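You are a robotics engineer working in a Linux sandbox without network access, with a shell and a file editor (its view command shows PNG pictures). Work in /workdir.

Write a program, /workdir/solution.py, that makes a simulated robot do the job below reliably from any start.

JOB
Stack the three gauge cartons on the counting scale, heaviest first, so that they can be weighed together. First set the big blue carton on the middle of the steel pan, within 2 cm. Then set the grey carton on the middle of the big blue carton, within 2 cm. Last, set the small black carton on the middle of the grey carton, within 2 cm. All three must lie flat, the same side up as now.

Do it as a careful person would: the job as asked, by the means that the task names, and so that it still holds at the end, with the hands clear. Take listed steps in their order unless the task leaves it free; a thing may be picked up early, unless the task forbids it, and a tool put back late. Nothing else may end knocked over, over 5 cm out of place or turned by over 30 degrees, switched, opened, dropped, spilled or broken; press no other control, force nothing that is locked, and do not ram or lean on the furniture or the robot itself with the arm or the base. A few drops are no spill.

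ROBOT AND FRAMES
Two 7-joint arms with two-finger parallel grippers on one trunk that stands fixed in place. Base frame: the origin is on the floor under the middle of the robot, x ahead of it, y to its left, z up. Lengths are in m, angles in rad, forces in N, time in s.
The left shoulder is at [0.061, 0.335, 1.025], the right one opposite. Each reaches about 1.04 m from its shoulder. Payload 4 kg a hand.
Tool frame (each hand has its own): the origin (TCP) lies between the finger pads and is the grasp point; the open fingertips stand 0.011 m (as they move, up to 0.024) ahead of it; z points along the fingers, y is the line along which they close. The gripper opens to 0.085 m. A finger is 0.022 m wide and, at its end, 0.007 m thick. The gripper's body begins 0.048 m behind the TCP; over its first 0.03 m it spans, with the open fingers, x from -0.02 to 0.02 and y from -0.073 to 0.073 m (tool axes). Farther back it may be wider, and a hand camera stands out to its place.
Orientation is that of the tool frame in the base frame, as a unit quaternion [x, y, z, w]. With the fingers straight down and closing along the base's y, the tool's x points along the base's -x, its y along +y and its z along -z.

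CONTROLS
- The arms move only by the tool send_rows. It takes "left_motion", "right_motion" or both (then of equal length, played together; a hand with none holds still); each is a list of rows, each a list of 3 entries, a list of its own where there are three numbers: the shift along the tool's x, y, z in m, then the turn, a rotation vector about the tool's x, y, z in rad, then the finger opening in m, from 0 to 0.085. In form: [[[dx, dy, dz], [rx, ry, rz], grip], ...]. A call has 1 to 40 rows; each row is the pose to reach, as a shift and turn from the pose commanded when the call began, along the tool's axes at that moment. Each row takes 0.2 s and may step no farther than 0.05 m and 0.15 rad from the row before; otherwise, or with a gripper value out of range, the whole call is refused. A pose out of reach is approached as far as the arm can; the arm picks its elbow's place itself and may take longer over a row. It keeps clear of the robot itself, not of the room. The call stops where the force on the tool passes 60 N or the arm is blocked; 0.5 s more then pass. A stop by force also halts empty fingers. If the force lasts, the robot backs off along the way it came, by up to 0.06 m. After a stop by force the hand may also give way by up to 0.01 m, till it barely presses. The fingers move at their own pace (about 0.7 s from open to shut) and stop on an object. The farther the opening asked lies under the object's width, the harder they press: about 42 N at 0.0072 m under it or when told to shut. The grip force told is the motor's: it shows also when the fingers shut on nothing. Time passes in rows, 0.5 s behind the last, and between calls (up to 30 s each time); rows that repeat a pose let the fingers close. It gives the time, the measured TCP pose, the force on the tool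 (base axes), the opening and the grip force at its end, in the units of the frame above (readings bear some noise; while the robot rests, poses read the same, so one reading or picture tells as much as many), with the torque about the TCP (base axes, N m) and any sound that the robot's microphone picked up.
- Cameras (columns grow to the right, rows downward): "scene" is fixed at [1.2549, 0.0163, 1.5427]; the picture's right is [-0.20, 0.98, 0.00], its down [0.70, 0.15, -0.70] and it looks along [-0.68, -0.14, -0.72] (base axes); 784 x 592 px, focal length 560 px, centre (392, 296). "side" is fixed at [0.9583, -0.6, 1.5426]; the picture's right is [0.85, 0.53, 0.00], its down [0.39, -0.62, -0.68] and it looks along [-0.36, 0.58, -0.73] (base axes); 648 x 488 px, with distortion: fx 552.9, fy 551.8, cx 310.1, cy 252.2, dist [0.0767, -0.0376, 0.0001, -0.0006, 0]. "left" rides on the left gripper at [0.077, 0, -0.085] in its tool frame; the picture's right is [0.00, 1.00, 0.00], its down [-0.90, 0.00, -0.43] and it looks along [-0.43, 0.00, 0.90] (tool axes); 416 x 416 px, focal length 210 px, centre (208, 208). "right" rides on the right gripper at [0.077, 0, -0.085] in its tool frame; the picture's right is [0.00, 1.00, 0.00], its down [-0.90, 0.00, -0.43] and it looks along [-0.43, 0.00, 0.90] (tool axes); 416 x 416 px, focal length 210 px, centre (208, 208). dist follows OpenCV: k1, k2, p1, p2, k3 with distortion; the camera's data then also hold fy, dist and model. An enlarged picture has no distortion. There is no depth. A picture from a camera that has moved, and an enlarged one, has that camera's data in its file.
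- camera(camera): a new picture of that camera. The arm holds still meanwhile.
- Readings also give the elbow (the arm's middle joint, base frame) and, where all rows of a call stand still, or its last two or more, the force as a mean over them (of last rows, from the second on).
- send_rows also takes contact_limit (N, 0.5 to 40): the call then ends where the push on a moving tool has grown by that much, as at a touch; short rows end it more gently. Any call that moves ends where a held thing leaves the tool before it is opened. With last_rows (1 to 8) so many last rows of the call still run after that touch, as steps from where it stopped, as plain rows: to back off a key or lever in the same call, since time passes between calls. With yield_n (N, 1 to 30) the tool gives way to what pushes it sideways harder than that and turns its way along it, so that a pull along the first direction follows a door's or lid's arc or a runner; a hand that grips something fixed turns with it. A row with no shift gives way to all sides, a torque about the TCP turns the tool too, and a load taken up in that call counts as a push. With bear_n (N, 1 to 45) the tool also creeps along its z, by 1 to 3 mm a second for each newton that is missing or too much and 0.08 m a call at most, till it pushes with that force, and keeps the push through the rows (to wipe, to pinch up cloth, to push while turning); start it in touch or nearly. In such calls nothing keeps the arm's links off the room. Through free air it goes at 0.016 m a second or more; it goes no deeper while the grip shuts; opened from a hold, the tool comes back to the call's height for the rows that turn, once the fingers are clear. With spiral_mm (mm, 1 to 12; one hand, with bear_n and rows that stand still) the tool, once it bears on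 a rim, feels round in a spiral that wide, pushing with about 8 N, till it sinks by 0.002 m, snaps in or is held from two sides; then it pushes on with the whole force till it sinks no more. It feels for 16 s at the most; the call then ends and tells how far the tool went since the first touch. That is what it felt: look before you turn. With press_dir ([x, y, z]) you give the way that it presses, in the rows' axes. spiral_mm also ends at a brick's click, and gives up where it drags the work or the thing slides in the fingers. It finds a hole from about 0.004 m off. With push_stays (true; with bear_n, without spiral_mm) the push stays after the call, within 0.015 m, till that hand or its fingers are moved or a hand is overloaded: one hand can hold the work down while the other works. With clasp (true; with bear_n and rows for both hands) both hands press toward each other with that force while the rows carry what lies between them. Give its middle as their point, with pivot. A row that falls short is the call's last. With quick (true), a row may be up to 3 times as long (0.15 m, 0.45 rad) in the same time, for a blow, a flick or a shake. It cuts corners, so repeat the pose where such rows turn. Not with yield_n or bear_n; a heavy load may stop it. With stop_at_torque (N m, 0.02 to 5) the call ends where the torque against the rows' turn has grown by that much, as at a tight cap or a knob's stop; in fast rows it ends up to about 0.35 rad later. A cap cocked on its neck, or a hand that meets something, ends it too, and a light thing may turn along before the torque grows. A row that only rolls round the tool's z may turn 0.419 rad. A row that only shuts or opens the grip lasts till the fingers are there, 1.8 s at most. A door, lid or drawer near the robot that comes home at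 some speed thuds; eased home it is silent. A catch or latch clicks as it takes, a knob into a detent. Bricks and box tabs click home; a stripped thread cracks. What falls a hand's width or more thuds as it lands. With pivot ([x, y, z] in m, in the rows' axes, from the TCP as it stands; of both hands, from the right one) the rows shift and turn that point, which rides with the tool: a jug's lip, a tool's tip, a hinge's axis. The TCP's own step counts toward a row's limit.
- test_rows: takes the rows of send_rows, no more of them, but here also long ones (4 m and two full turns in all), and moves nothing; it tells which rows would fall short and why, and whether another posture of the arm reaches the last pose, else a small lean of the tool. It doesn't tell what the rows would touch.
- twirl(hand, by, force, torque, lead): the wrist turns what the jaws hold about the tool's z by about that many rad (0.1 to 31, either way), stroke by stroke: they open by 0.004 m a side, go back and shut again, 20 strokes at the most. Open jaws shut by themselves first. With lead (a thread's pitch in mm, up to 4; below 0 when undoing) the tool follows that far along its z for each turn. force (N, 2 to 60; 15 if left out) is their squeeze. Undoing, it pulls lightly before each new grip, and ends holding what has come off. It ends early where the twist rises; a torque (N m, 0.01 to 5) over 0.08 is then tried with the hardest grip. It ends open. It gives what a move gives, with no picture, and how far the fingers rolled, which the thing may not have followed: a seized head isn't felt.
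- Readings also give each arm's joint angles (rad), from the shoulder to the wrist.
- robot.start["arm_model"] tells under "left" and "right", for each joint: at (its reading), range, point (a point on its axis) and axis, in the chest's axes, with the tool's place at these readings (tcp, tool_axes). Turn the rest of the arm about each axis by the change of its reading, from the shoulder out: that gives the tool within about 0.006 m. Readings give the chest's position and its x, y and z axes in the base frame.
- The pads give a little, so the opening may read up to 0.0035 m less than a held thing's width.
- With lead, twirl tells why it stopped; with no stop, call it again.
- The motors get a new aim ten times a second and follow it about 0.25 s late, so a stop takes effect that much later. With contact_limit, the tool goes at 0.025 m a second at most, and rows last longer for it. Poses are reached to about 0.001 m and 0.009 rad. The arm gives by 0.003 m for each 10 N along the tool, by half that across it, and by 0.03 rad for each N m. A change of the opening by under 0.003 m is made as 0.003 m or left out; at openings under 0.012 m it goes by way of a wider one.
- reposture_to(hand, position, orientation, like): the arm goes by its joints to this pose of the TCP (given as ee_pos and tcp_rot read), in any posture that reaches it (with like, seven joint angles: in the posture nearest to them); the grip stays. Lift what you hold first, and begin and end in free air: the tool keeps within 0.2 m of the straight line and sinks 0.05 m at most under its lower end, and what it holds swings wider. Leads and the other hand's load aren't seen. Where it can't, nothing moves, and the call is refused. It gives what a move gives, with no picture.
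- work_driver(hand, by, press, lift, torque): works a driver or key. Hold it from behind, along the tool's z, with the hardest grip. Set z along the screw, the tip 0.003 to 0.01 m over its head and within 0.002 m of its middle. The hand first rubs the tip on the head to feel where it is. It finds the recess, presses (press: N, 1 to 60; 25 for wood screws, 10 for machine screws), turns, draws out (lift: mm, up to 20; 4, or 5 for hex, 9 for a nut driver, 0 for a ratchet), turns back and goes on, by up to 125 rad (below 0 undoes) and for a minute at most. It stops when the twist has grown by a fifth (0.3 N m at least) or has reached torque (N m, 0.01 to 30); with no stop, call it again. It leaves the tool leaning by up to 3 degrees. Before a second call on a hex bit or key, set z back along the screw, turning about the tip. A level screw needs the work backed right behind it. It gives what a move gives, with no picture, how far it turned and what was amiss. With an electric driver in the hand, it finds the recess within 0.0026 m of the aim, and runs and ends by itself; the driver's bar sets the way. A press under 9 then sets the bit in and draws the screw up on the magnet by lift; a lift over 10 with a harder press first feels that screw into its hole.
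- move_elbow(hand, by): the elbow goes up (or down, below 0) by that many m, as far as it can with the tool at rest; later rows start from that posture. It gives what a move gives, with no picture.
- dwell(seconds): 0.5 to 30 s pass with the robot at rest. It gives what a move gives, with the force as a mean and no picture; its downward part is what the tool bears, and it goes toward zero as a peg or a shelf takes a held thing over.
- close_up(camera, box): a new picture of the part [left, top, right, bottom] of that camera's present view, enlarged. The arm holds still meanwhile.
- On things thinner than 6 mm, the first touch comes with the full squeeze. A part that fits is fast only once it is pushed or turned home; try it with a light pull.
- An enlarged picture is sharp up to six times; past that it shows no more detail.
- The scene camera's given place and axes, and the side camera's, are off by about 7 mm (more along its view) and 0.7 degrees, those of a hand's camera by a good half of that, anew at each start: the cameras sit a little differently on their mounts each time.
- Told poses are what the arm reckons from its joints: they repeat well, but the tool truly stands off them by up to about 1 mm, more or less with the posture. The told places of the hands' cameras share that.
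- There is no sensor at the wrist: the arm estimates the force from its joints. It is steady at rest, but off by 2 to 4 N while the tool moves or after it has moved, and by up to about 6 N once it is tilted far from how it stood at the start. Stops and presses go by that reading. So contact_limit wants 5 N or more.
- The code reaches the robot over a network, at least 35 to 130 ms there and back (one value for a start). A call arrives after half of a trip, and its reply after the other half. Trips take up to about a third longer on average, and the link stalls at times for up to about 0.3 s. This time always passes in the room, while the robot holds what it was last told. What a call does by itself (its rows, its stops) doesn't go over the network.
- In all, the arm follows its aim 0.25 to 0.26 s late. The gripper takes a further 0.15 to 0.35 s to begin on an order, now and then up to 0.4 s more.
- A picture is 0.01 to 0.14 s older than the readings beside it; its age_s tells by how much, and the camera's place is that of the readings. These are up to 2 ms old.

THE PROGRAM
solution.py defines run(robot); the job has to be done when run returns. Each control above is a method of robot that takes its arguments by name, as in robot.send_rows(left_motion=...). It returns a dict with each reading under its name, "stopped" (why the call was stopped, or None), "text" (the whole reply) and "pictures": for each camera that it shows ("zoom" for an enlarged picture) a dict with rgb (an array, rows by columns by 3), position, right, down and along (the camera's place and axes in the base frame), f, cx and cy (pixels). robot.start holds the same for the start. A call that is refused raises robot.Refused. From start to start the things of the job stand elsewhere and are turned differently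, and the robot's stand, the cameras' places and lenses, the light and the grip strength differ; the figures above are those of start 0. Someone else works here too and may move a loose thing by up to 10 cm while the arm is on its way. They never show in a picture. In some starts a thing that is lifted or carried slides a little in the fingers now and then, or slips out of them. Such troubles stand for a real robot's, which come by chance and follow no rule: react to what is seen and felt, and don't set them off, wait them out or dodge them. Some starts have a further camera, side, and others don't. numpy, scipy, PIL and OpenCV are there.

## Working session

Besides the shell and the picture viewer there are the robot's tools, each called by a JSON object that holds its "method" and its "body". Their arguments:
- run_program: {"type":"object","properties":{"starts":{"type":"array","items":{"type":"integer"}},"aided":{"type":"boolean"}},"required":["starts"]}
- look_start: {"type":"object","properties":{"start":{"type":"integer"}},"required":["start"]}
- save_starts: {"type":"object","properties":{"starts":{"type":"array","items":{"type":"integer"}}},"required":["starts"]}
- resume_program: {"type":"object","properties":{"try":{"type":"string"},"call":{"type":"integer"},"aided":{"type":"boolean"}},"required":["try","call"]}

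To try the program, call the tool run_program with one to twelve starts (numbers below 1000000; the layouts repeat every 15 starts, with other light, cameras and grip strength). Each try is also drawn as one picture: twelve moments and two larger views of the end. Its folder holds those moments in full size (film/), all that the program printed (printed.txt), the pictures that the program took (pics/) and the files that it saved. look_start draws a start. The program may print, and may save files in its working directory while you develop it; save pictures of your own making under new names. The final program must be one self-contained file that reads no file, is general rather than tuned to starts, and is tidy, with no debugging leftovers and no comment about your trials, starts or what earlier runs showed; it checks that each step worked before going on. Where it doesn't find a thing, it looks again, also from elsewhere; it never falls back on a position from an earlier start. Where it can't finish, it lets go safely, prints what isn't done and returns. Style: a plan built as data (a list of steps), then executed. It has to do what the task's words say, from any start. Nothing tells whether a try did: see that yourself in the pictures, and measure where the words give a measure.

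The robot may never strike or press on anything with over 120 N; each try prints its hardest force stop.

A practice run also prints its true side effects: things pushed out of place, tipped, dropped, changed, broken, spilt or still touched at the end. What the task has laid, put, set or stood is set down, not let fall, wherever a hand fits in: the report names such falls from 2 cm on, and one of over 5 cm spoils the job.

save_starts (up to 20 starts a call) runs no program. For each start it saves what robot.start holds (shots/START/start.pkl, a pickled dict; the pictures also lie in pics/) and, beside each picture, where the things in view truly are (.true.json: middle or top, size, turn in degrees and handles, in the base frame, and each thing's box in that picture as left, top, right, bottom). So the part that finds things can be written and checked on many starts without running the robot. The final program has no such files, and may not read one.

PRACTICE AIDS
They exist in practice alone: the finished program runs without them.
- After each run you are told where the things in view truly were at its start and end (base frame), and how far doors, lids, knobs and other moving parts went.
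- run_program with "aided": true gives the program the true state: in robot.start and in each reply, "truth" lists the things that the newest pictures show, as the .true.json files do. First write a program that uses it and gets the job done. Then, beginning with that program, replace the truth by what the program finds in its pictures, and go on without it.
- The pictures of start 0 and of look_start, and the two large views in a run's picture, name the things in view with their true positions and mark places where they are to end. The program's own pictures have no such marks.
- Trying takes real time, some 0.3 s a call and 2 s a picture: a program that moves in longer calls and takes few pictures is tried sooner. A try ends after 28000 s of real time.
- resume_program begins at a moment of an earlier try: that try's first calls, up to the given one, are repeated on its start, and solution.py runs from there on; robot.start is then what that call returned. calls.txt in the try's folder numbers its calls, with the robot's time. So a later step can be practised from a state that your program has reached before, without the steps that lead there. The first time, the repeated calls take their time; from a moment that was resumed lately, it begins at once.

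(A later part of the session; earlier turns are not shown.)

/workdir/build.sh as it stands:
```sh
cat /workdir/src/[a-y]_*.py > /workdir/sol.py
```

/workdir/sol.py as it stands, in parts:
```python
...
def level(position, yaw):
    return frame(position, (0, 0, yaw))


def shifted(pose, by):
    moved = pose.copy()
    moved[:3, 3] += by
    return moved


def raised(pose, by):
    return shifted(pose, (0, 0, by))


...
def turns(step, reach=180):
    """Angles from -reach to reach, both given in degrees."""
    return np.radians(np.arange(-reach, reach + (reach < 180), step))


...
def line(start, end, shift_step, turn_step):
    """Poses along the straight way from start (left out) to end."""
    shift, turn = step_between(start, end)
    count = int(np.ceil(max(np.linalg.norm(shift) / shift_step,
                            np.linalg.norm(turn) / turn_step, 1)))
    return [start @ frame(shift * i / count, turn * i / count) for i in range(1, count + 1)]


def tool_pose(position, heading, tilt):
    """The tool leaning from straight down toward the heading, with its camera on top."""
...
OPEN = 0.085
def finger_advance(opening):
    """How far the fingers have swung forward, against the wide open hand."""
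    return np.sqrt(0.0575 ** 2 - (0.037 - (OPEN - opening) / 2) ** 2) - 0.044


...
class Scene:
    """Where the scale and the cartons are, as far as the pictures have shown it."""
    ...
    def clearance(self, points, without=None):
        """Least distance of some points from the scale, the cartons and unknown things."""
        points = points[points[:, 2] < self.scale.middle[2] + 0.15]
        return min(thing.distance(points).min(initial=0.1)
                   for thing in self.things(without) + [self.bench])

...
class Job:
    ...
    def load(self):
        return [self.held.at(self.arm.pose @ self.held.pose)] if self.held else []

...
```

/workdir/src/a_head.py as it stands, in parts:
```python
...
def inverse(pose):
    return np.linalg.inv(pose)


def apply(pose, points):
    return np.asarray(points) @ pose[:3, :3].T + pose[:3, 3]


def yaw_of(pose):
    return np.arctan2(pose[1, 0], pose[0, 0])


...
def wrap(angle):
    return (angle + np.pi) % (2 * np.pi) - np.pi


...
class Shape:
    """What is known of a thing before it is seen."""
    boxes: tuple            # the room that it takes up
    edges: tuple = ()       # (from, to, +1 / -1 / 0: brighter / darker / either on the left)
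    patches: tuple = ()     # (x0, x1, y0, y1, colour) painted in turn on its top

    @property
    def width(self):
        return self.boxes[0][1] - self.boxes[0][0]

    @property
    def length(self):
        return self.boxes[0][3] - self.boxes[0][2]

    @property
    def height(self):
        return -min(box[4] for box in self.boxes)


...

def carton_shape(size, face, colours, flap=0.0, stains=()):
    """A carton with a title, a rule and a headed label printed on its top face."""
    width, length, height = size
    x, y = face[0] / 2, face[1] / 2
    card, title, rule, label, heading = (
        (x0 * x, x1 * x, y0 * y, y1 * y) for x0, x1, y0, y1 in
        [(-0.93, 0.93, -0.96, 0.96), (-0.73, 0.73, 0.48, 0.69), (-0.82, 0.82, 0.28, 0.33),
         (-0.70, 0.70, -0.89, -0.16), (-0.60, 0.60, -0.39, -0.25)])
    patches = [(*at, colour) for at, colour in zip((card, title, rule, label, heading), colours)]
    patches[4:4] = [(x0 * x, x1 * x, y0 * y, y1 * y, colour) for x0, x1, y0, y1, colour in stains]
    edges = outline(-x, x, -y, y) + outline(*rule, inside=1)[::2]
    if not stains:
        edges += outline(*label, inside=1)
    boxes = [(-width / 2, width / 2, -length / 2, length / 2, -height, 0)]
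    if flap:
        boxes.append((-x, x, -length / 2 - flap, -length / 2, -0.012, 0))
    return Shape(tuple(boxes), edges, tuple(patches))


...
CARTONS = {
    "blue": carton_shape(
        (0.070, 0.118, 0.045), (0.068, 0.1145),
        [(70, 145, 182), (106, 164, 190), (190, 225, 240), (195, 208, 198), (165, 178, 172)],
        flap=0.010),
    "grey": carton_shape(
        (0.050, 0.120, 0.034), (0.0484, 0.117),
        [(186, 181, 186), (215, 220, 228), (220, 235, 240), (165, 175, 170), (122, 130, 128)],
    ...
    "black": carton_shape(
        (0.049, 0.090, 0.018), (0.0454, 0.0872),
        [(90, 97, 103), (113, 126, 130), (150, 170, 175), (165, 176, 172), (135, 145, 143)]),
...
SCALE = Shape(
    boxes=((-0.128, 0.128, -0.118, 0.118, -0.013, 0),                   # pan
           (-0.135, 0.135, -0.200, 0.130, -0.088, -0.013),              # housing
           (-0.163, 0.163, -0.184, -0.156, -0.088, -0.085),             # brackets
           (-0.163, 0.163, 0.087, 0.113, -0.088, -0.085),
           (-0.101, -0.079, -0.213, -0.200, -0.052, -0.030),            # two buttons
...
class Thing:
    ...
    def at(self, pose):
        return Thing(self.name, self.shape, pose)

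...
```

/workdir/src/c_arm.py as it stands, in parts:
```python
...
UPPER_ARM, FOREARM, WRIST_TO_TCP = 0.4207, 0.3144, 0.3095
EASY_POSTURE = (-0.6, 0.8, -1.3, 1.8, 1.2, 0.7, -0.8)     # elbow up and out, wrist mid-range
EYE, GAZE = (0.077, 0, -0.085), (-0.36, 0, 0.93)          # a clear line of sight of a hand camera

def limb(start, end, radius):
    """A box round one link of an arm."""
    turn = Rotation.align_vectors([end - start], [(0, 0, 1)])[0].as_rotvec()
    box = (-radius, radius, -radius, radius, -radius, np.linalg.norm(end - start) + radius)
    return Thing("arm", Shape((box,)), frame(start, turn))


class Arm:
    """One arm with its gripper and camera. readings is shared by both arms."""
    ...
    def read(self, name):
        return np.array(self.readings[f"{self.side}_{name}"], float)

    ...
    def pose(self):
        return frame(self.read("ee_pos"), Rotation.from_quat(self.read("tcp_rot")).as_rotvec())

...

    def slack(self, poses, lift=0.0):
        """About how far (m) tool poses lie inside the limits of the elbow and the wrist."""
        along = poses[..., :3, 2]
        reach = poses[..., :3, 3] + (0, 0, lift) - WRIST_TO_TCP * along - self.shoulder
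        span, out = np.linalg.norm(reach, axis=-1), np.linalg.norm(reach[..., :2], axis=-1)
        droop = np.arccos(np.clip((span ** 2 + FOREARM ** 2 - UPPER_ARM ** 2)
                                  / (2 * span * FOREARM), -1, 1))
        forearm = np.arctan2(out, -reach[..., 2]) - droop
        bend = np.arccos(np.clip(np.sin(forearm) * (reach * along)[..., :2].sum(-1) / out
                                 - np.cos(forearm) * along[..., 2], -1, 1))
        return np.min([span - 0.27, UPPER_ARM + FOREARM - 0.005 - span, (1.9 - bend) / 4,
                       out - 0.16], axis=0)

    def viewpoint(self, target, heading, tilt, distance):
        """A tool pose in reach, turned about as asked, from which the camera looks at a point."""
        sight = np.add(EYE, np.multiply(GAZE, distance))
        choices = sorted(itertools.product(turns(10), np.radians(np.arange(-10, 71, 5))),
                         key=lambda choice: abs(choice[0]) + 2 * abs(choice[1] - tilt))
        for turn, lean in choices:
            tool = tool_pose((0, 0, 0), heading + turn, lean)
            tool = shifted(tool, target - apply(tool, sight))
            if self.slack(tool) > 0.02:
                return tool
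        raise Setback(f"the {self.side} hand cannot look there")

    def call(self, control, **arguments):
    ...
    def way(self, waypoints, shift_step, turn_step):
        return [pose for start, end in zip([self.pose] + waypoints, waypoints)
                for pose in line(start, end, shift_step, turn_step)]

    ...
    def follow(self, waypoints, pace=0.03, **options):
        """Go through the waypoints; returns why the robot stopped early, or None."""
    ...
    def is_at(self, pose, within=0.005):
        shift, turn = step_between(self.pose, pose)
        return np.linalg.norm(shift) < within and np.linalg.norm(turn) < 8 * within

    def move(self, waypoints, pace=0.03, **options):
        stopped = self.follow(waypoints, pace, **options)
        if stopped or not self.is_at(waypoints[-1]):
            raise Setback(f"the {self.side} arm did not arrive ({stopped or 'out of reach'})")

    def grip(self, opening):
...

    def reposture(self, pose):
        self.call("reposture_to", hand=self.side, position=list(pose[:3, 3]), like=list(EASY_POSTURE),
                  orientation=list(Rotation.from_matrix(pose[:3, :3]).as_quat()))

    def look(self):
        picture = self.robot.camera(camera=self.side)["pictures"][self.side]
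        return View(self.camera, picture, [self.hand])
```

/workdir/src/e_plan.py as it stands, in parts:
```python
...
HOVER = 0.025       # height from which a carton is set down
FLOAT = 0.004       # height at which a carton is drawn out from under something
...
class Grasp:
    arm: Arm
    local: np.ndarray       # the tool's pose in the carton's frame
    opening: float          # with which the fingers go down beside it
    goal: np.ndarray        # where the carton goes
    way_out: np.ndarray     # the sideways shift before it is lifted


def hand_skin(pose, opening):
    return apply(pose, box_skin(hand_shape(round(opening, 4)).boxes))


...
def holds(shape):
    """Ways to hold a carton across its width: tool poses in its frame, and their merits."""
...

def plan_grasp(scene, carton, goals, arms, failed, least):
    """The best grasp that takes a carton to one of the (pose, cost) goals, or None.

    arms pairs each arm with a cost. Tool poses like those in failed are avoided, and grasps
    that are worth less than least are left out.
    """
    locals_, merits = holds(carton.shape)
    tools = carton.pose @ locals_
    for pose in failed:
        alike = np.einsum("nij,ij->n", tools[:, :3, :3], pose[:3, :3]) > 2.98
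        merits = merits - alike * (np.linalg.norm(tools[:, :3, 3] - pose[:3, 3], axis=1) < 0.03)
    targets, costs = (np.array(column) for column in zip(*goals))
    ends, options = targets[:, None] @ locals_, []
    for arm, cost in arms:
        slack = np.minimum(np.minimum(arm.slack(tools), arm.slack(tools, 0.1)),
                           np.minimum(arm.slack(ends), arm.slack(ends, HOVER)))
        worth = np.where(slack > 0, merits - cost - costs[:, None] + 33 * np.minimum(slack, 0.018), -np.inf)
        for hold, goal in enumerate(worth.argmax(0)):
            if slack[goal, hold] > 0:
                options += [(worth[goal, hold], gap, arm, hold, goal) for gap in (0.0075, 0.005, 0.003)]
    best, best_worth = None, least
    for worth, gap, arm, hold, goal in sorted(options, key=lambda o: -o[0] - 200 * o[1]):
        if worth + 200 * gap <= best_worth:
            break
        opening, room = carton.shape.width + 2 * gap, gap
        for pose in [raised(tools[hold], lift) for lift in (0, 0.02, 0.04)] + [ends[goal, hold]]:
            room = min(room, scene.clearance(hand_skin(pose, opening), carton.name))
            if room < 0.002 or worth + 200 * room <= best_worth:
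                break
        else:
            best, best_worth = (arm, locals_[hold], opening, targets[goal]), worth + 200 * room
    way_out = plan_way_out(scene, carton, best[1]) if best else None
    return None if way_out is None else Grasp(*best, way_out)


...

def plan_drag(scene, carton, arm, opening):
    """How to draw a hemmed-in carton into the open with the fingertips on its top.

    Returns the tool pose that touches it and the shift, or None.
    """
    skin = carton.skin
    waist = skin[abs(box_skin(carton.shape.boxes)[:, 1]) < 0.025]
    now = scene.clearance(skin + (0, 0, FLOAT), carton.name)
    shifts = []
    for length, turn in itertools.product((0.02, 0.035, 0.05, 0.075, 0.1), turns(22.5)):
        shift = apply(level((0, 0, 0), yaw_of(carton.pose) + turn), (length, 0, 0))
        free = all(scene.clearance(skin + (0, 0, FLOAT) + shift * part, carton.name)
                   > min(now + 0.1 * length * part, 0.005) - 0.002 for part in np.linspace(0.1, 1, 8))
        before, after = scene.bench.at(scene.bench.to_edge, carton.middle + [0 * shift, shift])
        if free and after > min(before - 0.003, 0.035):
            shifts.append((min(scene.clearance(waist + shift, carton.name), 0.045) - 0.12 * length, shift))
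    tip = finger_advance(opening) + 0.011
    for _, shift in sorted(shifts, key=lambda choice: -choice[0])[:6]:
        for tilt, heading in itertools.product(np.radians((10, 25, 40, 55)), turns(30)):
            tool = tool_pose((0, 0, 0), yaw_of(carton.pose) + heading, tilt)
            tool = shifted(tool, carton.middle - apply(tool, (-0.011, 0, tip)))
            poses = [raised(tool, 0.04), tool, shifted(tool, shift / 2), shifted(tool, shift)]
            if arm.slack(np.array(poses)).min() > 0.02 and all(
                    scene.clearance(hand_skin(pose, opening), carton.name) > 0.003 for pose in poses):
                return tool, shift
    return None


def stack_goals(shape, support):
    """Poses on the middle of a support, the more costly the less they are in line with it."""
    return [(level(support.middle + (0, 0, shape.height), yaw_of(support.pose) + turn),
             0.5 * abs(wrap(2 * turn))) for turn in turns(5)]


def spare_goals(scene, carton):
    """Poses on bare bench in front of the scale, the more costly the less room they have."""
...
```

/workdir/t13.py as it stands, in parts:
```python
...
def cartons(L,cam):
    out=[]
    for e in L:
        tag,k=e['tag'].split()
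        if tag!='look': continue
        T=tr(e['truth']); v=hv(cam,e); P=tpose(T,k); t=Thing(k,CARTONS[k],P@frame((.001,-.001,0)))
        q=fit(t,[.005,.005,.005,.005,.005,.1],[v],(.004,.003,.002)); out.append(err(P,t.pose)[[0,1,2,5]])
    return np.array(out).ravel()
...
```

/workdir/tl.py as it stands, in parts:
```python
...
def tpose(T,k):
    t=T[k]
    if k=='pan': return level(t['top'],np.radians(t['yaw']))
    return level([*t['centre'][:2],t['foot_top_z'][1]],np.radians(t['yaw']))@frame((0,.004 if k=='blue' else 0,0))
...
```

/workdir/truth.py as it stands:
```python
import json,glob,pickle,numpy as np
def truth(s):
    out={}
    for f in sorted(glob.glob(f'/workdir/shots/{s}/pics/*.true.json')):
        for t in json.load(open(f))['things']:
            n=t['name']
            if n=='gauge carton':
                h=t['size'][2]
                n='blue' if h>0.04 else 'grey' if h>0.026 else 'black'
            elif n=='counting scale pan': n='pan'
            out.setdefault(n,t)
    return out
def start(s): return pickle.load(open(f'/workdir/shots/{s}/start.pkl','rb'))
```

View /workdir/runs/007_start5/film.png

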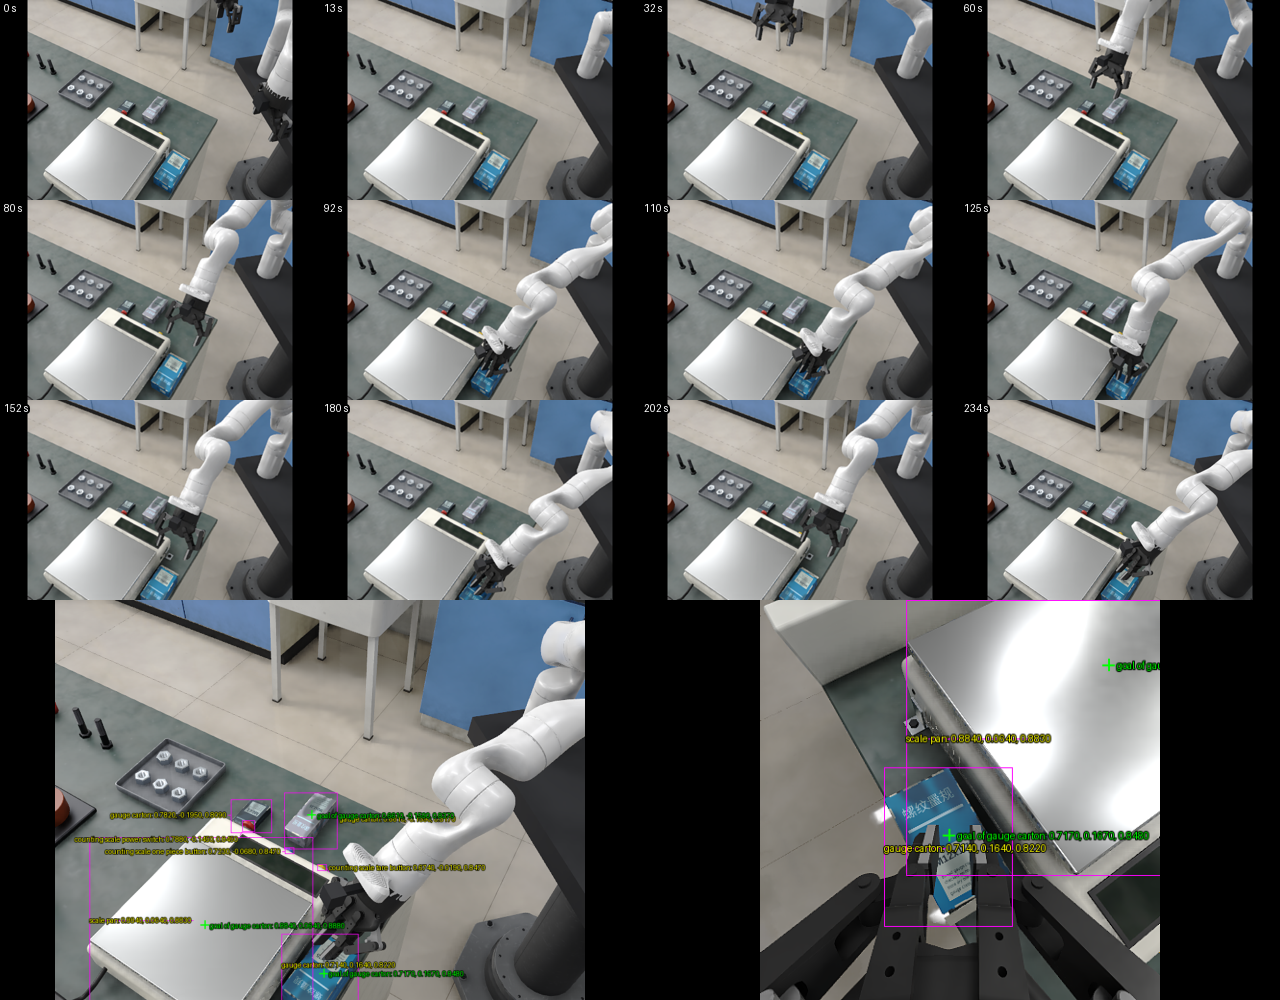

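```bash
cd /workdir; python - <<'EOF'
import re
def sub(path,a,b,n=1):
    s=open(path).read(); assert s.count(a)>=1,(path,a); open(path,'w').write(s.replace(a,b) if n==0 else s.replace(a,b,n))
# masses
sub('src/a_head.py','''    patches: tuple = ()     # (x0, x1, y0, y1, colour) painted in turn on its top
''','''    patches: tuple = ()     # (x0, x1, y0, y1, colour) painted in turn on its top
    mass: float = 0.0
''')
sub('src/a_head.py','def carton_shape(size, face, colours,','def carton_shape(size, mass, face, colours,')
sub('src/a_head.py','return Shape(tuple(boxes), edges, tuple(patches))','return Shape(tuple(boxes), edges, tuple(patches), mass)')
sub('src/a_head.py','(0.070, 0.118, 0.045), (0.068','(0.070, 0.118, 0.045), 0.5, (0.068')
sub('src/a_head.py','(0.050, 0.120, 0.034), (0.0484','(0.050, 0.120, 0.034), 0.3, (0.0484')
sub('src/a_head.py','(0.049, 0.090, 0.018), (0.0454','(0.049, 0.090, 0.018), 0.15, (0.0454')
s=open('src/c_arm.py').read()
a=s.index('    def slack('); b=s.index('    def viewpoint(')
s=s[:a]+'''    def slack(self, poses, lift=0.0, load=0.0):
        """About how far (m) tool poses lie inside the limits of elbow, wrist and shoulder."""
        along = poses[..., :3, 2]
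        reach = poses[..., :3, 3] + (0, 0, lift) - WRIST_TO_TCP * along - self.shoulder
        span, out = np.linalg.norm(reach, axis=-1), np.linalg.norm(reach[..., :2], axis=-1)
        outward, slope = (reach * along)[..., :2].sum(-1) / out, np.arctan2(out, -reach[..., 2])
        upper_arm = slope + corner(span, UPPER_ARM, FOREARM)
        forearm = slope - corner(span, FOREARM, UPPER_ARM)
        bend = np.arccos(np.clip(np.sin(forearm) * outward - np.cos(forearm) * along[..., 2], -1, 1))
        moment = (ELBOW_MASS * UPPER_ARM * np.sin(upper_arm) + WRIST_MASS * out
                  + (HAND_MASS + load) * (out + WRIST_TO_TCP * outward))
        return np.min([span - 0.27, UPPER_ARM + FOREARM - 0.005 - span, (1.9 - bend) / 4,
                       out - 0.16, (SHOULDER_MOMENT - moment) / 5], axis=0)

'''+s[b:]
s=s.replace('''EASY_POSTURE =''','''ELBOW_MASS, WRIST_MASS, HAND_MASS = 1.98, 1.95, 1.04      # the arm's mass, lumped at three points
SHOULDER_MOMENT = 3.43                                    # kg m that the shoulder holds up
EASY_POSTURE =''',1)
s=s.replace('''def limb(''','''def corner(side, other_side, opposite):
    """The angle of a triangle between two of its sides."""
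    return np.arccos(np.clip((side ** 2 + other_side ** 2 - opposite ** 2)
                             / (2 * side * other_side), -1, 1))


def limb(''',1)
s=s.replace('''        stopped = self.follow(waypoints, pace, **options)
        if stopped or''','''        stopped = self.follow(waypoints, pace, **options)
        if not stopped and not self.is_at(waypoints[-1]) and self.is_at(waypoints[-1], 0.03):
            stopped = self.follow(waypoints[-1:], 0.01, **options)
        if stopped or''',1)
open('src/c_arm.py','w').write(s)
sub('src/e_plan.py','''        slack = np.minimum(np.minimum(arm.slack(tools), arm.slack(tools, 0.1)),
                           np.minimum(arm.slack(ends), arm.slack(ends, HOVER)))
''','''        slack = np.minimum(np.minimum(*(arm.slack(tools, lift, mass) for lift in (0, 0.1))),
                           np.minimum(*(arm.slack(ends, lift, mass) for lift in (0, HOVER))))
''')
sub('src/e_plan.py','''    ends, options = targets[:, None] @ locals_, []''','''    ends, mass, options = targets[:, None] @ locals_, carton.shape.mass, []''')
sub('src/e_plan.py','''    return None if way_out is None else Grasp(*best, way_out)''','''    return None if way_out is None else Grasp(*best, way_out, best_worth)''')
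sub('src/e_plan.py','''    way_out: np.ndarray     # the sideways shift before it is lifted
''','''    way_out: np.ndarray     # the sideways shift before it is lifted
    worth: float
''')
EOF
sh build.sh
cat > t22.py <<'EOF'
from tl import *
D=pickle.load(open('bench.pkl','rb'))
def scene_of(s):
    d=start(s); T=truth(s); S=Scene(Thing('scale',SCALE,tpose(T,'pan'))); b=S.bench
    loc=apply(inverse(S.scale.pose),b.points); b.to_clutter=np.ones(b.near_scale.shape); b.to_edge=ndimage.distance_transform_edt((loc[...,0]>-.228)&(loc[...,1]>-.42))*b.CELL
    S.cartons={k:Thing(k,CARTONS[k],tpose(T,k)) for k in CARTONS}
    return S,[Arm(None,h,d) for h in('left','right')]
def desc(S,c,g,base):
    if g is None: return 'None'
    sk=hand_skin(g.local,c.shape.width); tool=c.pose@g.local; w=g.way_out
    return f'{g.arm.side[0].upper()} w{g.worth:.2f} tilt{np.degrees(np.arctan2(g.local[1,2],-g.local[2,2])):.0f} y{g.local[1,3]*1000:.0f} d{-sk[:,2].min()*1000:.0f} cl{S.clearance(hand_skin(tool,g.opening),c.name)*1000:.0f} yaw{np.degrees(wrap(yaw_of(g.goal)-yaw_of(base.pose))):.0f} sl{g.arm.slack(g.goal@g.local,0,c.shape.mass)*1000:.0f}'+(f' out{w[:2]*1000}' if w.any() else '')
if __name__=='__main__':
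  for s in range(15):
    S,arms=scene_of(s); base=S.scale; out=f'{s:2d}'
    for k in CARTONS:
        c=S.cartons[k]; G=[plan_grasp(S,c,stack_goals(c.shape,base),[(a,0)],[],-np.inf) for a in arms]
        out+=f'\n   {k:5s} '+' | '.join(desc(S,c,g,base) for g in G)
        g=max([g for g in G if g],key=lambda g:g.worth-.6*(g.arm.side=='left'),default=None)
        base=S.cartons[k]=c.at(g.goal if g else stack_goals(c.shape,base)[36][0])
    print(out)
EOF
python t22.py
```

```text
 0
   blue  L w2.54 tilt48 y-1 d25 cl41 yaw-30 sl21 | R w3.08 tilt44 y-1 d25 cl42 yaw0 sl21
   grey  None | R w3.09 tilt40 y-5 d25 cl69 yaw0 sl32
   black None | R w2.69 tilt40 y-7 d15 cl100 yaw0 sl27
 1
   blue  None | R w2.28 tilt12 y-1 d9 cl7 yaw0 sl107
   grey  None | R w3.02 tilt-24 y3 d25 cl12 yaw-180 sl160
   black None | None
 2
   blue  L w3.09 tilt40 y-2 d25 cl19 yaw0 sl27 | R w3.06 tilt32 y-2 d25 cl19 yaw0 sl26
   grey  L w2.79 tilt-40 y5 d25 cl32 yaw-180 sl19 | R w3.09 tilt40 y-5 d25 cl100 yaw0 sl70
   black None | R w2.69 tilt40 y-7 d15 cl68 yaw0 sl64
 3
   blue  L w3.06 tilt48 y-1 d25 cl16 yaw0 sl26 | R w2.84 tilt52 y-3 d20 cl18 yaw0 sl18
   grey  L w2.99 tilt44 y-5 d25 cl83 yaw-5 sl31 | R w3.08 tilt44 y-5 d25 cl83 yaw0 sl35
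   black None | R w2.68 tilt44 y-7 d15 cl15 yaw0 sl30 out[-17.7  17.7]
 4
   blue  L w2.36 tilt48 y-1 d25 cl54 yaw-40 sl19 | R w2.02 tilt64 y-4 d12 cl55 yaw-10 sl10
   grey  None | R w3.06 tilt48 y-5 d25 cl19 yaw0 sl25
   black None | R w2.64 tilt48 y-7 d15 cl100 yaw0 sl24
 5
   blue  L w-0.40 tilt32 y-24 d9 cl3 yaw-55 sl15 | None
   grey  None | R w2.62 tilt48 y-5 d25 cl42 yaw25 sl24
   black None | R w2.64 tilt52 y-7 d15 cl18 yaw0 sl39 out[ 8.5 -8.5]
 6
   blue  L w2.82 tilt-44 y1 d25 cl11 yaw165 sl20 | R w2.45 tilt60 y-3 d15 cl67 yaw-5 sl17
   grey  None | R w3.06 tilt48 y-5 d25 cl10 yaw0 sl38
   black None | R w2.66 tilt48 y-7 d15 cl93 yaw0 sl36
 7
   blue  L w2.00 tilt52 y-3 d20 cl25 yaw-45 sl16 | None
   grey  L w2.63 tilt48 y-5 d25 cl75 yaw0 sl49 | R w2.00 tilt68 y-9 d12 cl79 yaw15 sl16
   black None | R w2.30 tilt64 y-8 d12 cl91 yaw10 sl28
 8
   blue  L w2.54 tilt-48 y1 d25 cl15 yaw150 sl23 | R w3.06 tilt48 y-1 d25 cl15 yaw0 sl18
   grey  None | R w3.08 tilt44 y-5 d25 cl29 yaw0 sl40
   black None | R w2.68 tilt44 y-7 d15 cl100 yaw0 sl35
 9
   blue  L w2.82 tilt-44 y1 d25 cl14 yaw165 sl21 | R w2.54 tilt60 y-3 d15 cl65 yaw0 sl16
   grey  None | R w2.42 tilt48 y-8 d9 cl9 yaw0 sl37
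   black None | R w2.66 tilt48 y-7 d15 cl60 yaw0 sl33
10
   blue  L w2.99 tilt44 y-1 d25 cl40 yaw-5 sl24 | R w1.52 tilt64 y-16 d12 cl39 yaw-5 sl5
   grey  L w3.06 tilt48 y-5 d25 cl66 yaw0 sl29 | R w2.84 tilt52 y-6 d20 cl67 yaw0 sl19
   black None | R w2.64 tilt52 y-7 d15 cl59 yaw0 sl25
11
   blue  L w2.89 tilt48 y-1 d25 cl9 yaw-10 sl28 | R w3.09 tilt40 y-2 d25 cl10 yaw0 sl22
   grey  None | R w3.09 tilt40 y-5 d25 cl100 yaw0 sl44
   black None | R w2.27 tilt40 y-19 d15 cl16 yaw0 sl49
12
   blue  L w2.54 tilt48 y-1 d25 cl36 yaw-30 sl21 | R w3.06 tilt48 y-1 d25 cl36 yaw0 sl19
   grey  None | R w3.08 tilt44 y-5 d25 cl52 yaw0 sl41
   black None | R w2.68 tilt44 y-7 d15 cl24 yaw0 sl35
13
   blue  L w2.80 tilt48 y-1 d25 cl36 yaw-15 sl22 | R w2.48 tilt60 y-3 d15 cl36 yaw-5 sl17
   grey  L w2.65 tilt48 y-5 d25 cl42 yaw-10 sl30 out[-12.  -0.] | R w3.06 tilt48 y-5 d25 cl42 yaw0 sl38 out[-12.  -0.]
   black None | R w2.66 tilt48 y-7 d15 cl100 yaw0 sl36
14
   blue  None | R w1.58 tilt64 y-5 d9 cl4 yaw-5 sl16
   grey  None | R w3.06 tilt48 y-5 d25 cl76 yaw0 sl31
   black None | R w2.66 tilt48 y-7 d15 cl99 yaw0 sl27
```

```bash
cd /workdir; grep -v "pic#" runs/007_start3/dbg.txt | cut -c1-190 | sed -n 22,75p; cat runs/007_start3/printed.txt | head
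```

```text
    send r t85 [811.  132.1 925.6] w 0.0695 g 22.2 f [2.2, -1.7, 0.3] stopped in row 14 (right hand): the force on the tool changed by as much as was asked; the
    send r t87 [811.5 132.7 924.4] w 0.0692 g 21.8 f [1.4, -3.1, 4.9] 
  feel_down 5.3
FIND blue cpu26
  measure blue [87.6 93.5] [812.5 134.  932.7] yaw-45 err[-0.4 -0.1  0.2] tilt 0/0
FIND grey cpu26
  measure grey [82.2 93.3] [506.9 -53.6 833.7] yaw-46 err[-1.1 -0.5 -0.3] tilt 0/0
  measure black [44. 50.] NONE
  measure black [71.2 93.3] [675.3 -82.3 817.7] yaw-47 err[-1.7 -0.8 -0.3] tilt 0/0
PICK grey right tilt44 [ 0.  -4.7 -2.2] open0.065 out[0. 0. 0.] goal[812.5 134.  966.7] cpu27
  measure grey [62.8  0. ] NONE
RECOVER  cpu28
FIND grey cpu28
  measure grey [17.4  0. ] NONE
  measure grey [83.2 96.7] [478.5  40.9 833.7] yaw-47 err[-0.3 -0.4 -0.3] tilt 0/0
  measure grey [83.  93.3] [478.1  41.  833.7] yaw-48 err[-0.6 -0.7 -0.3] tilt 0/0
  measure black [ 72. 100.] [674.9 -81.6 817.7] yaw-46 err[-2.4 -0.5 -0.3] tilt 0/0
PICK grey right tilt44 [ 0.  -4.7 -2.2] open0.065 out[0. 0. 0.] goal[812.5 134.  966.7] cpu29
  measure grey [ 77.1 100. ] [478.   41.  833.7] yaw-47 err[-0.7 -0.7 -0.3] tilt 0/0
    send r t114 [474.6  38.8 831.2] w 0.0648 g 0.1 f [2.5, -0.7, 0.8] 
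  feel_down -0.3
  measure grey [ 75.5 100. ] [477.7  40.8 833.7] yaw-48 err[-0.7 -1.1 -0.3] tilt 0/0
    send r t116 [474.3  38.1 830.9] w 0.0496 g 23.2 f [2.2, -0.9, 2.2] 
    send r t118 [474.4  38.  865.1] w 0.0496 g 23.0 f [0.7, -1.8, -5.5] 
    send r t120 [474.8  37.7 990.3] w 0.0496 g 23.0 f [4.2, 0.6, -3.7] 
    send r t122 [ 645.4   85.9 1003.5] w 0.0496 g 23.3 f [2.7, -1.7, -2.1] 
  measure_held grey [65.5 95. ] [ 648.4   89.6 1002.5] yaw-45 err[-0.9  0.8 -4.5] tilt 0/4 slide[-0.8  0.3 -3.9  3.8  0.1 -0.1]
  measure blue [ 88.2 100. ] [810.6 133.6 932.7] yaw-44 err[-1.4 -1.7  0.2] tilt 0/0
PUT_DOWN [812.5 134.  966.7] cpu30
    TEST right hand would fall short: row 3, 4 (row 3: joint 7 at its end (1 is at the shoulder); short by 0.017 m and 0.0 rad; another posture of the arm reaches the last pose)
    send r t125 [ 644.7   87.4 1157.3] w 0.0496 g 22.7 f [2.8, -0.5, -3.0] 
RECOVER  cpu30
PUT_DOWN [529.8 -78.2 833.7] cpu30
    send r t129 [528.  -84.1 857. ] w 0.0496 g 23.6 f [2.1, -0.6, -0.6] 
  measure_held grey [ 67. 100.] [531.5 -80.1 856.1] yaw-45 err[-0.2  0.7 -3.8] tilt 4/1 slide[-0.7  0.4 -3.4 -0.9  0.   0.1]
    send r t131 [525.6 -80.1 843. ] w 0.0496 g 23.5 f [1.9, -1.6, -1.4] 
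    send r t134 [526.5 -81.7 833.2] w 0.0496 g 23.2 f [2.6, -2.4, -3.6] stopped in row 11 (right hand): the force on the tool changed by as much as was asked; the
    send r t135 [525.6 -81.9 833. ] w 0.0496 g 23.2 f [2.4, -0.1, -3.1] stopped in row 4 (right hand): the force on the tool changed by as much as was asked; the 
  feel_down 9.8
FIND grey cpu32
  measure grey [81.4 93.3] [527.9 -79.  833.7] yaw-45 err[-0.8 -0.7 -0.3] tilt 0/0
  measure black [70.4 96.7] [675.7 -82.5 817.7] yaw-47 err[-1.2 -0.6 -0.3] tilt 0/0
PICK grey right tilt44 [ 0.  -4.7 -2.2] open0.065 out[0. 0. 0.] goal[810.6 133.6 966.7] cpu32
  measure grey [ 76.2 100. ] [528.1 -79.2 833.7] yaw-44 err[-0.5 -0.8 -0.3] tilt 0/0
    send r t146 [525.1 -81.5 832.4] w 0.0648 g 0.1 f [1.7, -1.5, -0.9] 
  feel_down 0.9
  measure grey [ 76.7 100. ] [527.7 -79.2 833.7] yaw-45 err[-0.8 -1.1 -0.3] tilt 0/0
    send r t148 [525.2 -82.3 832.4] w 0.0496 g 22.9 f [1.3, -1.5, 1.0] 
    send r t150 [525.3 -82.2 866.9] w 0.0496 g 22.5 f [2.6, -1.9, -3.2] 
    send r t152 [525.4 -82.4 988.8] w 0.0491 g 23.8 f [0.7, -2.3, -3.7] 
    send r t154 [ 672.    28.9 1005.7] w 0.0491 g 23.5 f [0.9, -2.9, -4.8] 
  measure_held grey [ 66.5 100. ] [674.1  32.5 999.6] yaw-44 err[-1.1  1.  -4.4] tilt 3/6 slide[-0.6  0.1 -7.4  5.6  0.1 -0.3]
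  measure blue [89.1 93.5] [812.2 133.3 932.7] yaw-45 err[-0.1 -0.8  0.2] tilt 0/0
PUT_DOWN [810.6 133.6 966.7] cpu34
set the grey carton on the blue one: the grey carton is no longer where it was
set the grey carton on the blue one: reposture_to was refused: it found no way there; nothing moved
done
```

```bash
cd /workdir; grep -h "measure_held" runs/00[67]_*/dbg.txt | cut -c1-150; grep -v "pic#" runs/007_start2/dbg.txt | grep -n "PICK\|measure black"| cut -c1-190
```

```text
  measure_held blue [ 73.8 100. ] [849.2  28.  953.3] yaw-45 err[ 1.   2.5 -1.5] tilt 2/4 slide[ 0.2  0.1 -5.9  3.6  0.   0. ]
  measure_held blue [ 74.4 100. ] [848.4  28.8 959.2] yaw-45 err[ 1.   2.4 -1.3] tilt 2/0 slide[-0.2  0.1  0.3 -0.2  0.   0.1]
  measure_held grey [ 61.5 100. ] [ 725.1  -90.3 1000.4] yaw-45 err[ 0.3  1.1 -2.6] tilt 2/5 slide[ 0.2 -0.3 -6.7  4.9  0.1 -0. ]
  measure_held grey [ 62.9 100. ] [848.8  26.9 991.8] yaw-45 err[ 0.7 -0.  -2.1] tilt 1/2 slide[ 0.1 -0.  -0.1 -4.   0.  -0. ]
  measure_held grey [ 63.1 100. ] [848.3  27.5 992.9] yaw-45 err[ 0.6 -0.1 -2.1] tilt 1/0 slide[-0.2  0.1  0.1  0.5  0.  -0. ]
  measure_held black [ 42.2 100. ] [ 789.8 -131.4 1021.9] yaw-45 err[ 0.2  1.  -2.1] tilt 0/0 slide[-0.3  0.4 -2.4  0.3 -0.1  0.3]
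  measure_held black [48.1 96.3] [ 847.4   27.7 1007.4] yaw-45 err[ 0.5 -0.  -1.6] tilt 0/1 slide[ 0.1  0.1 -2.9 -1.5  0.   0.1]
  measure_held blue [75.7 92.3] [ 667.8 -532.9  952.8] yaw-91 err[-0.2 -1.1 -5.5] tilt 0/3 slide[ 0.6 -2.1 -4.6 -3.2 -0.1 -0.4]
  measure_held blue [76.  89.5] [ 669.7 -531.3  957.7] yaw-91 err[ 0.3 -1.2 -5.6] tilt 0/3 slide[ 0.5 -0.4 -0.3 -3.4 -0.1 -0.8]
  measure_held grey [ 67.2 100. ] [ 509.5 -482.  1002.7] yaw-90 err[ 0.   0.2 -3.3] tilt 0/3 slide[ 0.3 -1.  -2.7  2.7 -0.   0.6]
  measure_held grey [67.4 80. ] [ 670.8 -531.7  986.9] yaw-91 err[-0.3 -3.  -5.3] tilt 0/4 slide[ 1.  -1.  -3.7 -3.8 -0.1 -0.4]
  measure_held grey [67.9 89.5] [ 672.9 -530.   987.2] yaw-90 err[-1.  -1.5 -5.7] tilt 3/3 slide[-0.7  0.1 -4.5  3.2 -0.   0.4]
  measure_held black [67.5 96.9] [ 599.4 -682.7 1020.7] yaw-89 err[-0.3 -0.7 -4.3] tilt 0/0 slide[ 0.8 -1.4 -3.1 -0.3  0.1  0.7]
  measure_held black [69.  96.9] [ 678.9 -531.9 1005.9] yaw-89 err[-1.1 -0.1 -3.1] tilt 0/1 slide[ 0.5  0.6 -2.7 -1.   0.1  0.2]
  measure_held blue [73.1 96.6] [814.8  62.2 956.6] yaw-45 err[ 1.2  1.7 -2.9] tilt 1/0 slide[ 0.4 -0.3 -2.1 -0.  -0.  -0.1]
  measure_held grey [ 60.8 100. ] [ 692.2  -56.1 1004.9] yaw-45 err[ 0.8  1.2 -1.1] tilt 0/1 slide[ 0.8 -0.2 -0.2  1.5  0.   0. ]
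  measure_held grey [61.1 94.7] [814.9  62.2 990. ] yaw-45 err[ 0.4  1.3 -1. ] tilt 0/2 slide[ 0.8 -0.  -0.2  1.6  0.  -0. ]
  measure_held black [44.6 93.8] [ 794.2 -107.7 1023.5] yaw-45 err[ 0.6  1.1 -4.5] tilt 2/0 slide[ 1.3  0.2 -1.2 -0.1  0.   0.2]
  measure_held black [47.6 96.9] [ 814.9   60.7 1008.5] yaw-46 err[ 0.8  0.5 -2.5] tilt 2/1 slide[ 1.1  0.2  0.4  1.4  0.  -0.1]
  measure_held blue [81.3 93.8] [885.1  64.4 957.5] yaw-44 err[ 0.5  3.  -3.1] tilt 0/1 slide[-0.1  1.3  0.7  0.8  0.1  0.4]
  measure_held grey [ 60.8 100. ] [ 777.1  -70.4 1004.2] yaw-44 err[-0.4  2.6 -3.9] tilt 0/3 slide[-0.1 -0.1 -1.4  2.6  0.1  0.2]
  measure_held grey [ 59.8 100. ] [883.   64.1 988.3] yaw-43 err[-0.   2.  -3.8] tilt 0/2 slide[ 0.1  0.6 -1.1  2.3  0.   0.3]
  measure_held black [50.6 75. ] [ 844.8 -100.3 1015.2] yaw-44 err[ -1.3   3.7 -10.4] tilt 0/10 slide[-0.2  1.5 -7.7  9.9  0.2 -0.7]
  measure_held black [54.4 78.1] [ 883.5   63.7 1007. ] yaw-44 err[ -0.8   4.4 -10. ] tilt 4/0 slide[ 0.1  0.8 -0.6 -6.1 -0.1 -1. ]
  measure_held blue [71.6 96.7] [778.3  98.8 954.1] yaw-46 err[ 0.2  1.1 -3.3] tilt 0/2 slide[ 1.6 -0.  -2.7 -1.9  0.1 -0.8]
  measure_held grey [65.2 94.7] [ 659.2  -22.8 1005.2] yaw-45 err[-0.7 -0.4 -1.8] tilt 0/0 slide[-0.8  0.2 -0.4  0.3 -0.   0.2]
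  measure_held grey [64.2 94.7] [777.8  98.1 989. ] yaw-45 err[-0.9  0.3 -3. ] tilt 0/1 slide[-1.1  0.3 -2.4 -1.1  0.   0.1]
  measure_held black [ 64.9 100. ] [ 543.8 -135.   841.4] yaw-45 err[-0.2 -0.7 -2.6] tilt 0/5 slide[ 0.4 -0.9 -2.  -4.9 -0.  -0.2]
  measure_held black [ 66.3 100. ] [ 544.5 -134.9  840.8] yaw-45 err[-0.4  0.3 -2.2] tilt 5/5 slide[ 0.5  0.4 -1.3  4.6  0.1 -0.2]
  measure_held black [56.1 96.3] [ 656.4  -20.5 1021.2] yaw-45 err[-0.1  0.3 -3.8] tilt 0/3 slide[-1.   0.4 -2.7 -2.4 -0.  -0.3]
  measure_held black [57.4 96.3] [ 777.1   97.1 1006.9] yaw-45 err[-0.7  0.6 -3. ] tilt 0/2 slide[-0.7  0.1 -2.1 -1.6  0.  -0.2]
  measure_held blue [76.3 93.3] [812.8 134.  958.2] yaw-45 err[-0.2  1.1 -1.5] tilt 2/3 slide[ 0.  -0.2 -0.2  2.4  0.1 -0. ]
  measure_held grey [65.5 95. ] [ 648.4   89.6 1002.5] yaw-45 err[-0.9  0.8 -4.5] tilt 0/4 slide[-0.8  0.3 -3.9  3.8  0.1 -0.1]
  measure_held grey [ 67. 100.] [531.5 -80.1 856.1] yaw-45 err[-0.2  0.7 -3.8] tilt 4/1 slide[-0.7  0.4 -3.4 -0.9  0.   0.1]
  measure_held grey [ 66.5 100. ] [674.1  32.5 999.6] yaw-44 err[-1.1  1.  -4.4] tilt 3/6 slide[-0.6  0.1 -7.4  5.6  0.1 -0.3]
  measure_held grey [ 67.1 100. ] [810.3 133.9 991.1] yaw-44 err[-1.1  1.4 -4. ] tilt 1/6 slide[-0.5  0.2 -0.6  3.6  0.  -0.2]
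  measure_held black [52.2 96. ] [ 716.1   -7.9 1021.5] yaw-44 err[-1.4  0.4 -4.5] tilt 0/4 slide[-1.8  0.4 -3.7  3.4  0.2  0.4]
  measure_held black [ 54.1 100. ] [ 807.8  133.8 1007. ] yaw-43 err[-0.7  0.5 -4. ] tilt 0/0 slide[-1.7  0.1 -3.4 -0.5 -0.   0.9]
  measure_held blue [ 75.4 100. ] [846.1  97.8 945.7] yaw-46 err[ 0.2  1.8 -3.2] tilt 4/5 slide[ -1.1  -0.8 -11.5   5.   -0.   -0.9]
6:  measure black [85.1 78.1] [ 730.1 -237.6  817.4] yaw-45 err[-1.7  1.7 -0.6] tilt 0/0
11:PICK blue right tilt32 [ 0.  -1.6 -5.3] open0.085 out[0. 0. 0.] goal[777.6  99.1 932.4] cpu25
30:  measure black [ 88.9 100. ] [ 728.4 -238.9  817.4] yaw-45 err[-1.9 -0.3 -0.6] tilt 0/0
31:PICK grey right tilt40 [ 0.  -4.7 -1.8] open0.065 out[0. 0. 0.] goal[778.4  97.4 966.3] cpu28
52:  measure black [ 89.6 100. ] [ 730.5 -239.5  817.4] yaw-45 err[ 0.   0.7 -0.6] tilt 0/0
53:PICK black right tilt20 [0.  7.9 8.7] open0.059 out[0. 0. 0.] goal[ 544.3 -134.3  817.4] cpu33
54:  measure black [82.6 96.9] [ 731.1 -239.3  817.3] yaw-44 err[ 0.3  1.3 -0.7] tilt 0/0
57:  measure black [ 69.4 100. ] [ 730.8 -239.1  817.3] yaw-44 err[-0.   1.2 -0.7] tilt 0/0
71:  measure black [ 90.7 100. ] [ 545.4 -134.   817.4] yaw-45 err[ 0.3  0.3 -0.6] tilt 0/0
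72:PICK black right tilt40 [ 0.  -7.   8.4] open0.064 out[0. 0. 0.] goal[777.2  97.1 984.3] cpu35
73:  measure black [ 76.2 100. ] [ 545.6 -133.5  817.4] yaw-45 err[ 0.1  0.8 -0.6] tilt 0/0
76:  measure black [ 60.9 100. ] [ 545.4 -134.1  817.3] yaw-45 err[ 0.4  0.3 -0.7] tilt 0/0
90:  measure black [ 89.7 100. ] [776.3  97.4 984.3] yaw-45 err[-0.8 -0.2  0.3] tilt 0/0
```

```bash
cd /workdir; cat > ed.py <<'EOF'
def sub(path,a,b):
    path='/workdir/src/'+path; s=open(path).read(); assert s.count(a)==1,(path,s.count(a),a); open(path,'w').write(s.replace(a,b))
def between(path,a,b,new):
    path='/workdir/src/'+path; s=open(path).read(); assert s.count(a)==1,(path,s.count(a),a); i=s.index(a); j=s.index(b,i+1) if b else len(s); open(path,'w').write(s[:i]+new+s[j:])
EOF
python - <<'EOF'
import sys; sys.path.insert(0,'/workdir')
from ed import *
between('c_arm.py','    def reposture(','    def look(','''    def is_wound_up(self):
        """Whether the wrist is near the end of its turn."""
        return abs(self.read("joint angles")[[4, 6]]).max() > 2.1

    def reposture(self, pose, easy=True):
        """Go to a pose by the joints; False if there is no way."""
        try:
            self.call("reposture_to", hand=self.side, position=list(pose[:3, 3]),
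                      orientation=list(Rotation.from_matrix(pose[:3, :3]).as_quat()),
                      **({"like": list(EASY_POSTURE)} if easy else {}))
        except Setback:
            return False
        return self.is_at(pose, 0.02)

''')
sub('e_plan.py','''def plan_grasp(scene, carton, goals, arms, failed, least):
    """The best grasp that takes a carton to one of the (pose, cost) goals, or None.

    arms pairs each arm with a cost. Tool poses like those in failed are avoided, and grasps
    that are worth less than least are left out.
    """''','''def plan_grasp(scene, carton, goals, arms, failed):
    """The best grasp that takes a carton to one of the (pose, cost) goals, or None.

    arms pairs each arm with a cost. Tool poses like those in failed are avoided.
    """''')
sub('e_plan.py','best, best_worth = None, least','best, best_worth = None, -np.inf')
between('e_plan.py','def plan_drag(','def stack_goals(','''def opening_shifts(scene, carton, arm):
    """Free shifts of a carton along the bench that give the hand more room at it, best first."""
    locals_, merits = holds(carton.shape)
    tools = carton.pose @ level((0, 0, 0), 0) @ locals_[merits.argmax()], \\
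        carton.pose @ level((0, 0, 0), np.pi) @ locals_[merits.argmax()]
    hand = hand_skin(max(tools, key=arm.slack), min(carton.shape.width + 0.015, OPEN))
    skin, bench, found = carton.skin + (0, 0, FLOAT), scene.bench, []

    def measures(shift):
        return (min(scene.clearance(hand + shift, carton.name), 0.012),
                min(scene.clearance(skin + shift, carton.name), 0.004),
                min(bench.at(bench.to_edge, [carton.middle + shift])[0], 0.03))

    first_room, first_gap, first_footing = measures(np.zeros(3))
    for turn in turns(7.5):
        for length in np.arange(0.01, 0.19, 0.01):
            shift = apply(level((0, 0, 0), yaw_of(carton.pose) + turn), (length, 0, 0))
            room, gap, footing = measures(shift)
            if gap < first_gap - 0.0015 or footing < first_footing - 0.005:
                break
            if room > first_room + 0.003 and length > 0.015:
                found.append((room + gap + footing - 0.03 * length, shift))
    return [shift for _, shift in sorted(found, key=lambda choice: -choice[0])]


def plan_drag(scene, carton, arm, opening):
    """How to draw a hemmed-in carton into the open with the fingertips on its top.

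    Returns the tool pose that touches it and the shift, or None.
    """
    tip = (-0.011, 0, finger_advance(opening) + 0.011)
    for shift in opening_shifts(scene, carton, arm)[:30:3]:
        for tilt, heading in itertools.product(np.radians((10, 25, 40, 55)), turns(30)):
            tool = tool_pose((0, 0, 0), yaw_of(carton.pose) + heading, tilt)
            tool = shifted(tool, carton.middle - apply(tool, tip))
            poses = [raised(tool, 0.04), tool] + line(tool, shifted(tool, shift), 0.02, 0.1)
            if arm.slack(np.array(poses)).min() > 0.02 and all(
                    scene.clearance(hand_skin(pose, opening), carton.name) > 0.004 for pose in poses):
                return tool, shift
    return None


''')
sub('e_plan.py','''    tools = carton.pose @ level((0, 0, 0), 0) @ locals_[merits.argmax()], \\
        carton.pose @ level((0, 0, 0), np.pi) @ locals_[merits.argmax()]
''','''    tools = [carton.pose @ level((0, 0, 0), turn) @ locals_[merits.argmax()] for turn in (0, np.pi)]
''')
sub('e_plan.py','''    tools = carton.pose @ locals_
''','''    tools = carton.pose @ locals_
''')
EOF
sh build.sh; sed -i 's/,\[\],-np.inf)/,[])/' t22.py; cat > t23.py <<'EOF'
from t22 import *
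for s,k in ((5,'blue'),(1,'black'),(14,'blue'),(3,'black'),(9,'grey')):
    S,arms=scene_of(s)
    for j in CARTONS:
        if j==k: break
        del S.cartons[j]
    c=S.cartons[k]; t0=time.time(); p=plan_drag(S,c,arms[1],.02)
    print(s,k,p and (apply(inverse(c.pose),c.middle+p[1])*1000,np.degrees(np.arccos(-p[0][2,2])).round()),'%.1fs'%(time.time()-t0))
    t0=time.time(); print('   spare',desc(S,c,plan_grasp(S,c,spare_goals(S,c),[(arms[0],.25),(arms[1],0)],[]),S.scale),'%.1fs'%(time.time()-t0))
    if p:
        c=S.cartons[k]=c.at(shifted(c.pose,p[1])); t0=time.time()
        print('   then',desc(S,c,plan_grasp(S,c,stack_goals(c.shape,S.scale),[(arms[0],.25),(arms[1],0)],[]),S.scale),'%.1fs'%(time.time()-t0))
EOF
python t23.py
```

```text
5 blue (array([   0., -110.,    0.]), np.float64(25.0)) 0.8s
   spare R w1.40 tilt28 y-3 d12 cl3 yaw0 sl168 2.3s
   then L w2.11 tilt48 y-1 d25 cl13 yaw-40 sl19 0.1s
1 black (array([ 23.8, -18.3,   0. ]), np.float64(10.0)) 0.9s
   spare None 1.5s
   then R w2.57 tilt40 y-7 d12 cl12 yaw0 sl202 0.1s
14 blue (array([-30.,   0.,   0.]), np.float64(10.0)) 0.6s
   spare R w2.20 tilt12 y-1 d9 cl7 yaw0 sl200 0.6s
   then R w2.30 tilt64 y-4 d12 cl19 yaw-10 sl18 0.1s
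3 black None 0.7s
   spare R w2.69 tilt40 y-7 d15 cl16 yaw0 sl101 out[-17.7  17.7] 0.3s
9 grey (array([-20.,   0.,   0.]), np.float64(10.0)) 0.7s
   spare R w2.45 tilt40 y-6 d9 cl10 yaw0 sl132 0.3s
   then R w3.08 tilt44 y-5 d25 cl14 yaw0 sl26 0.1s
```

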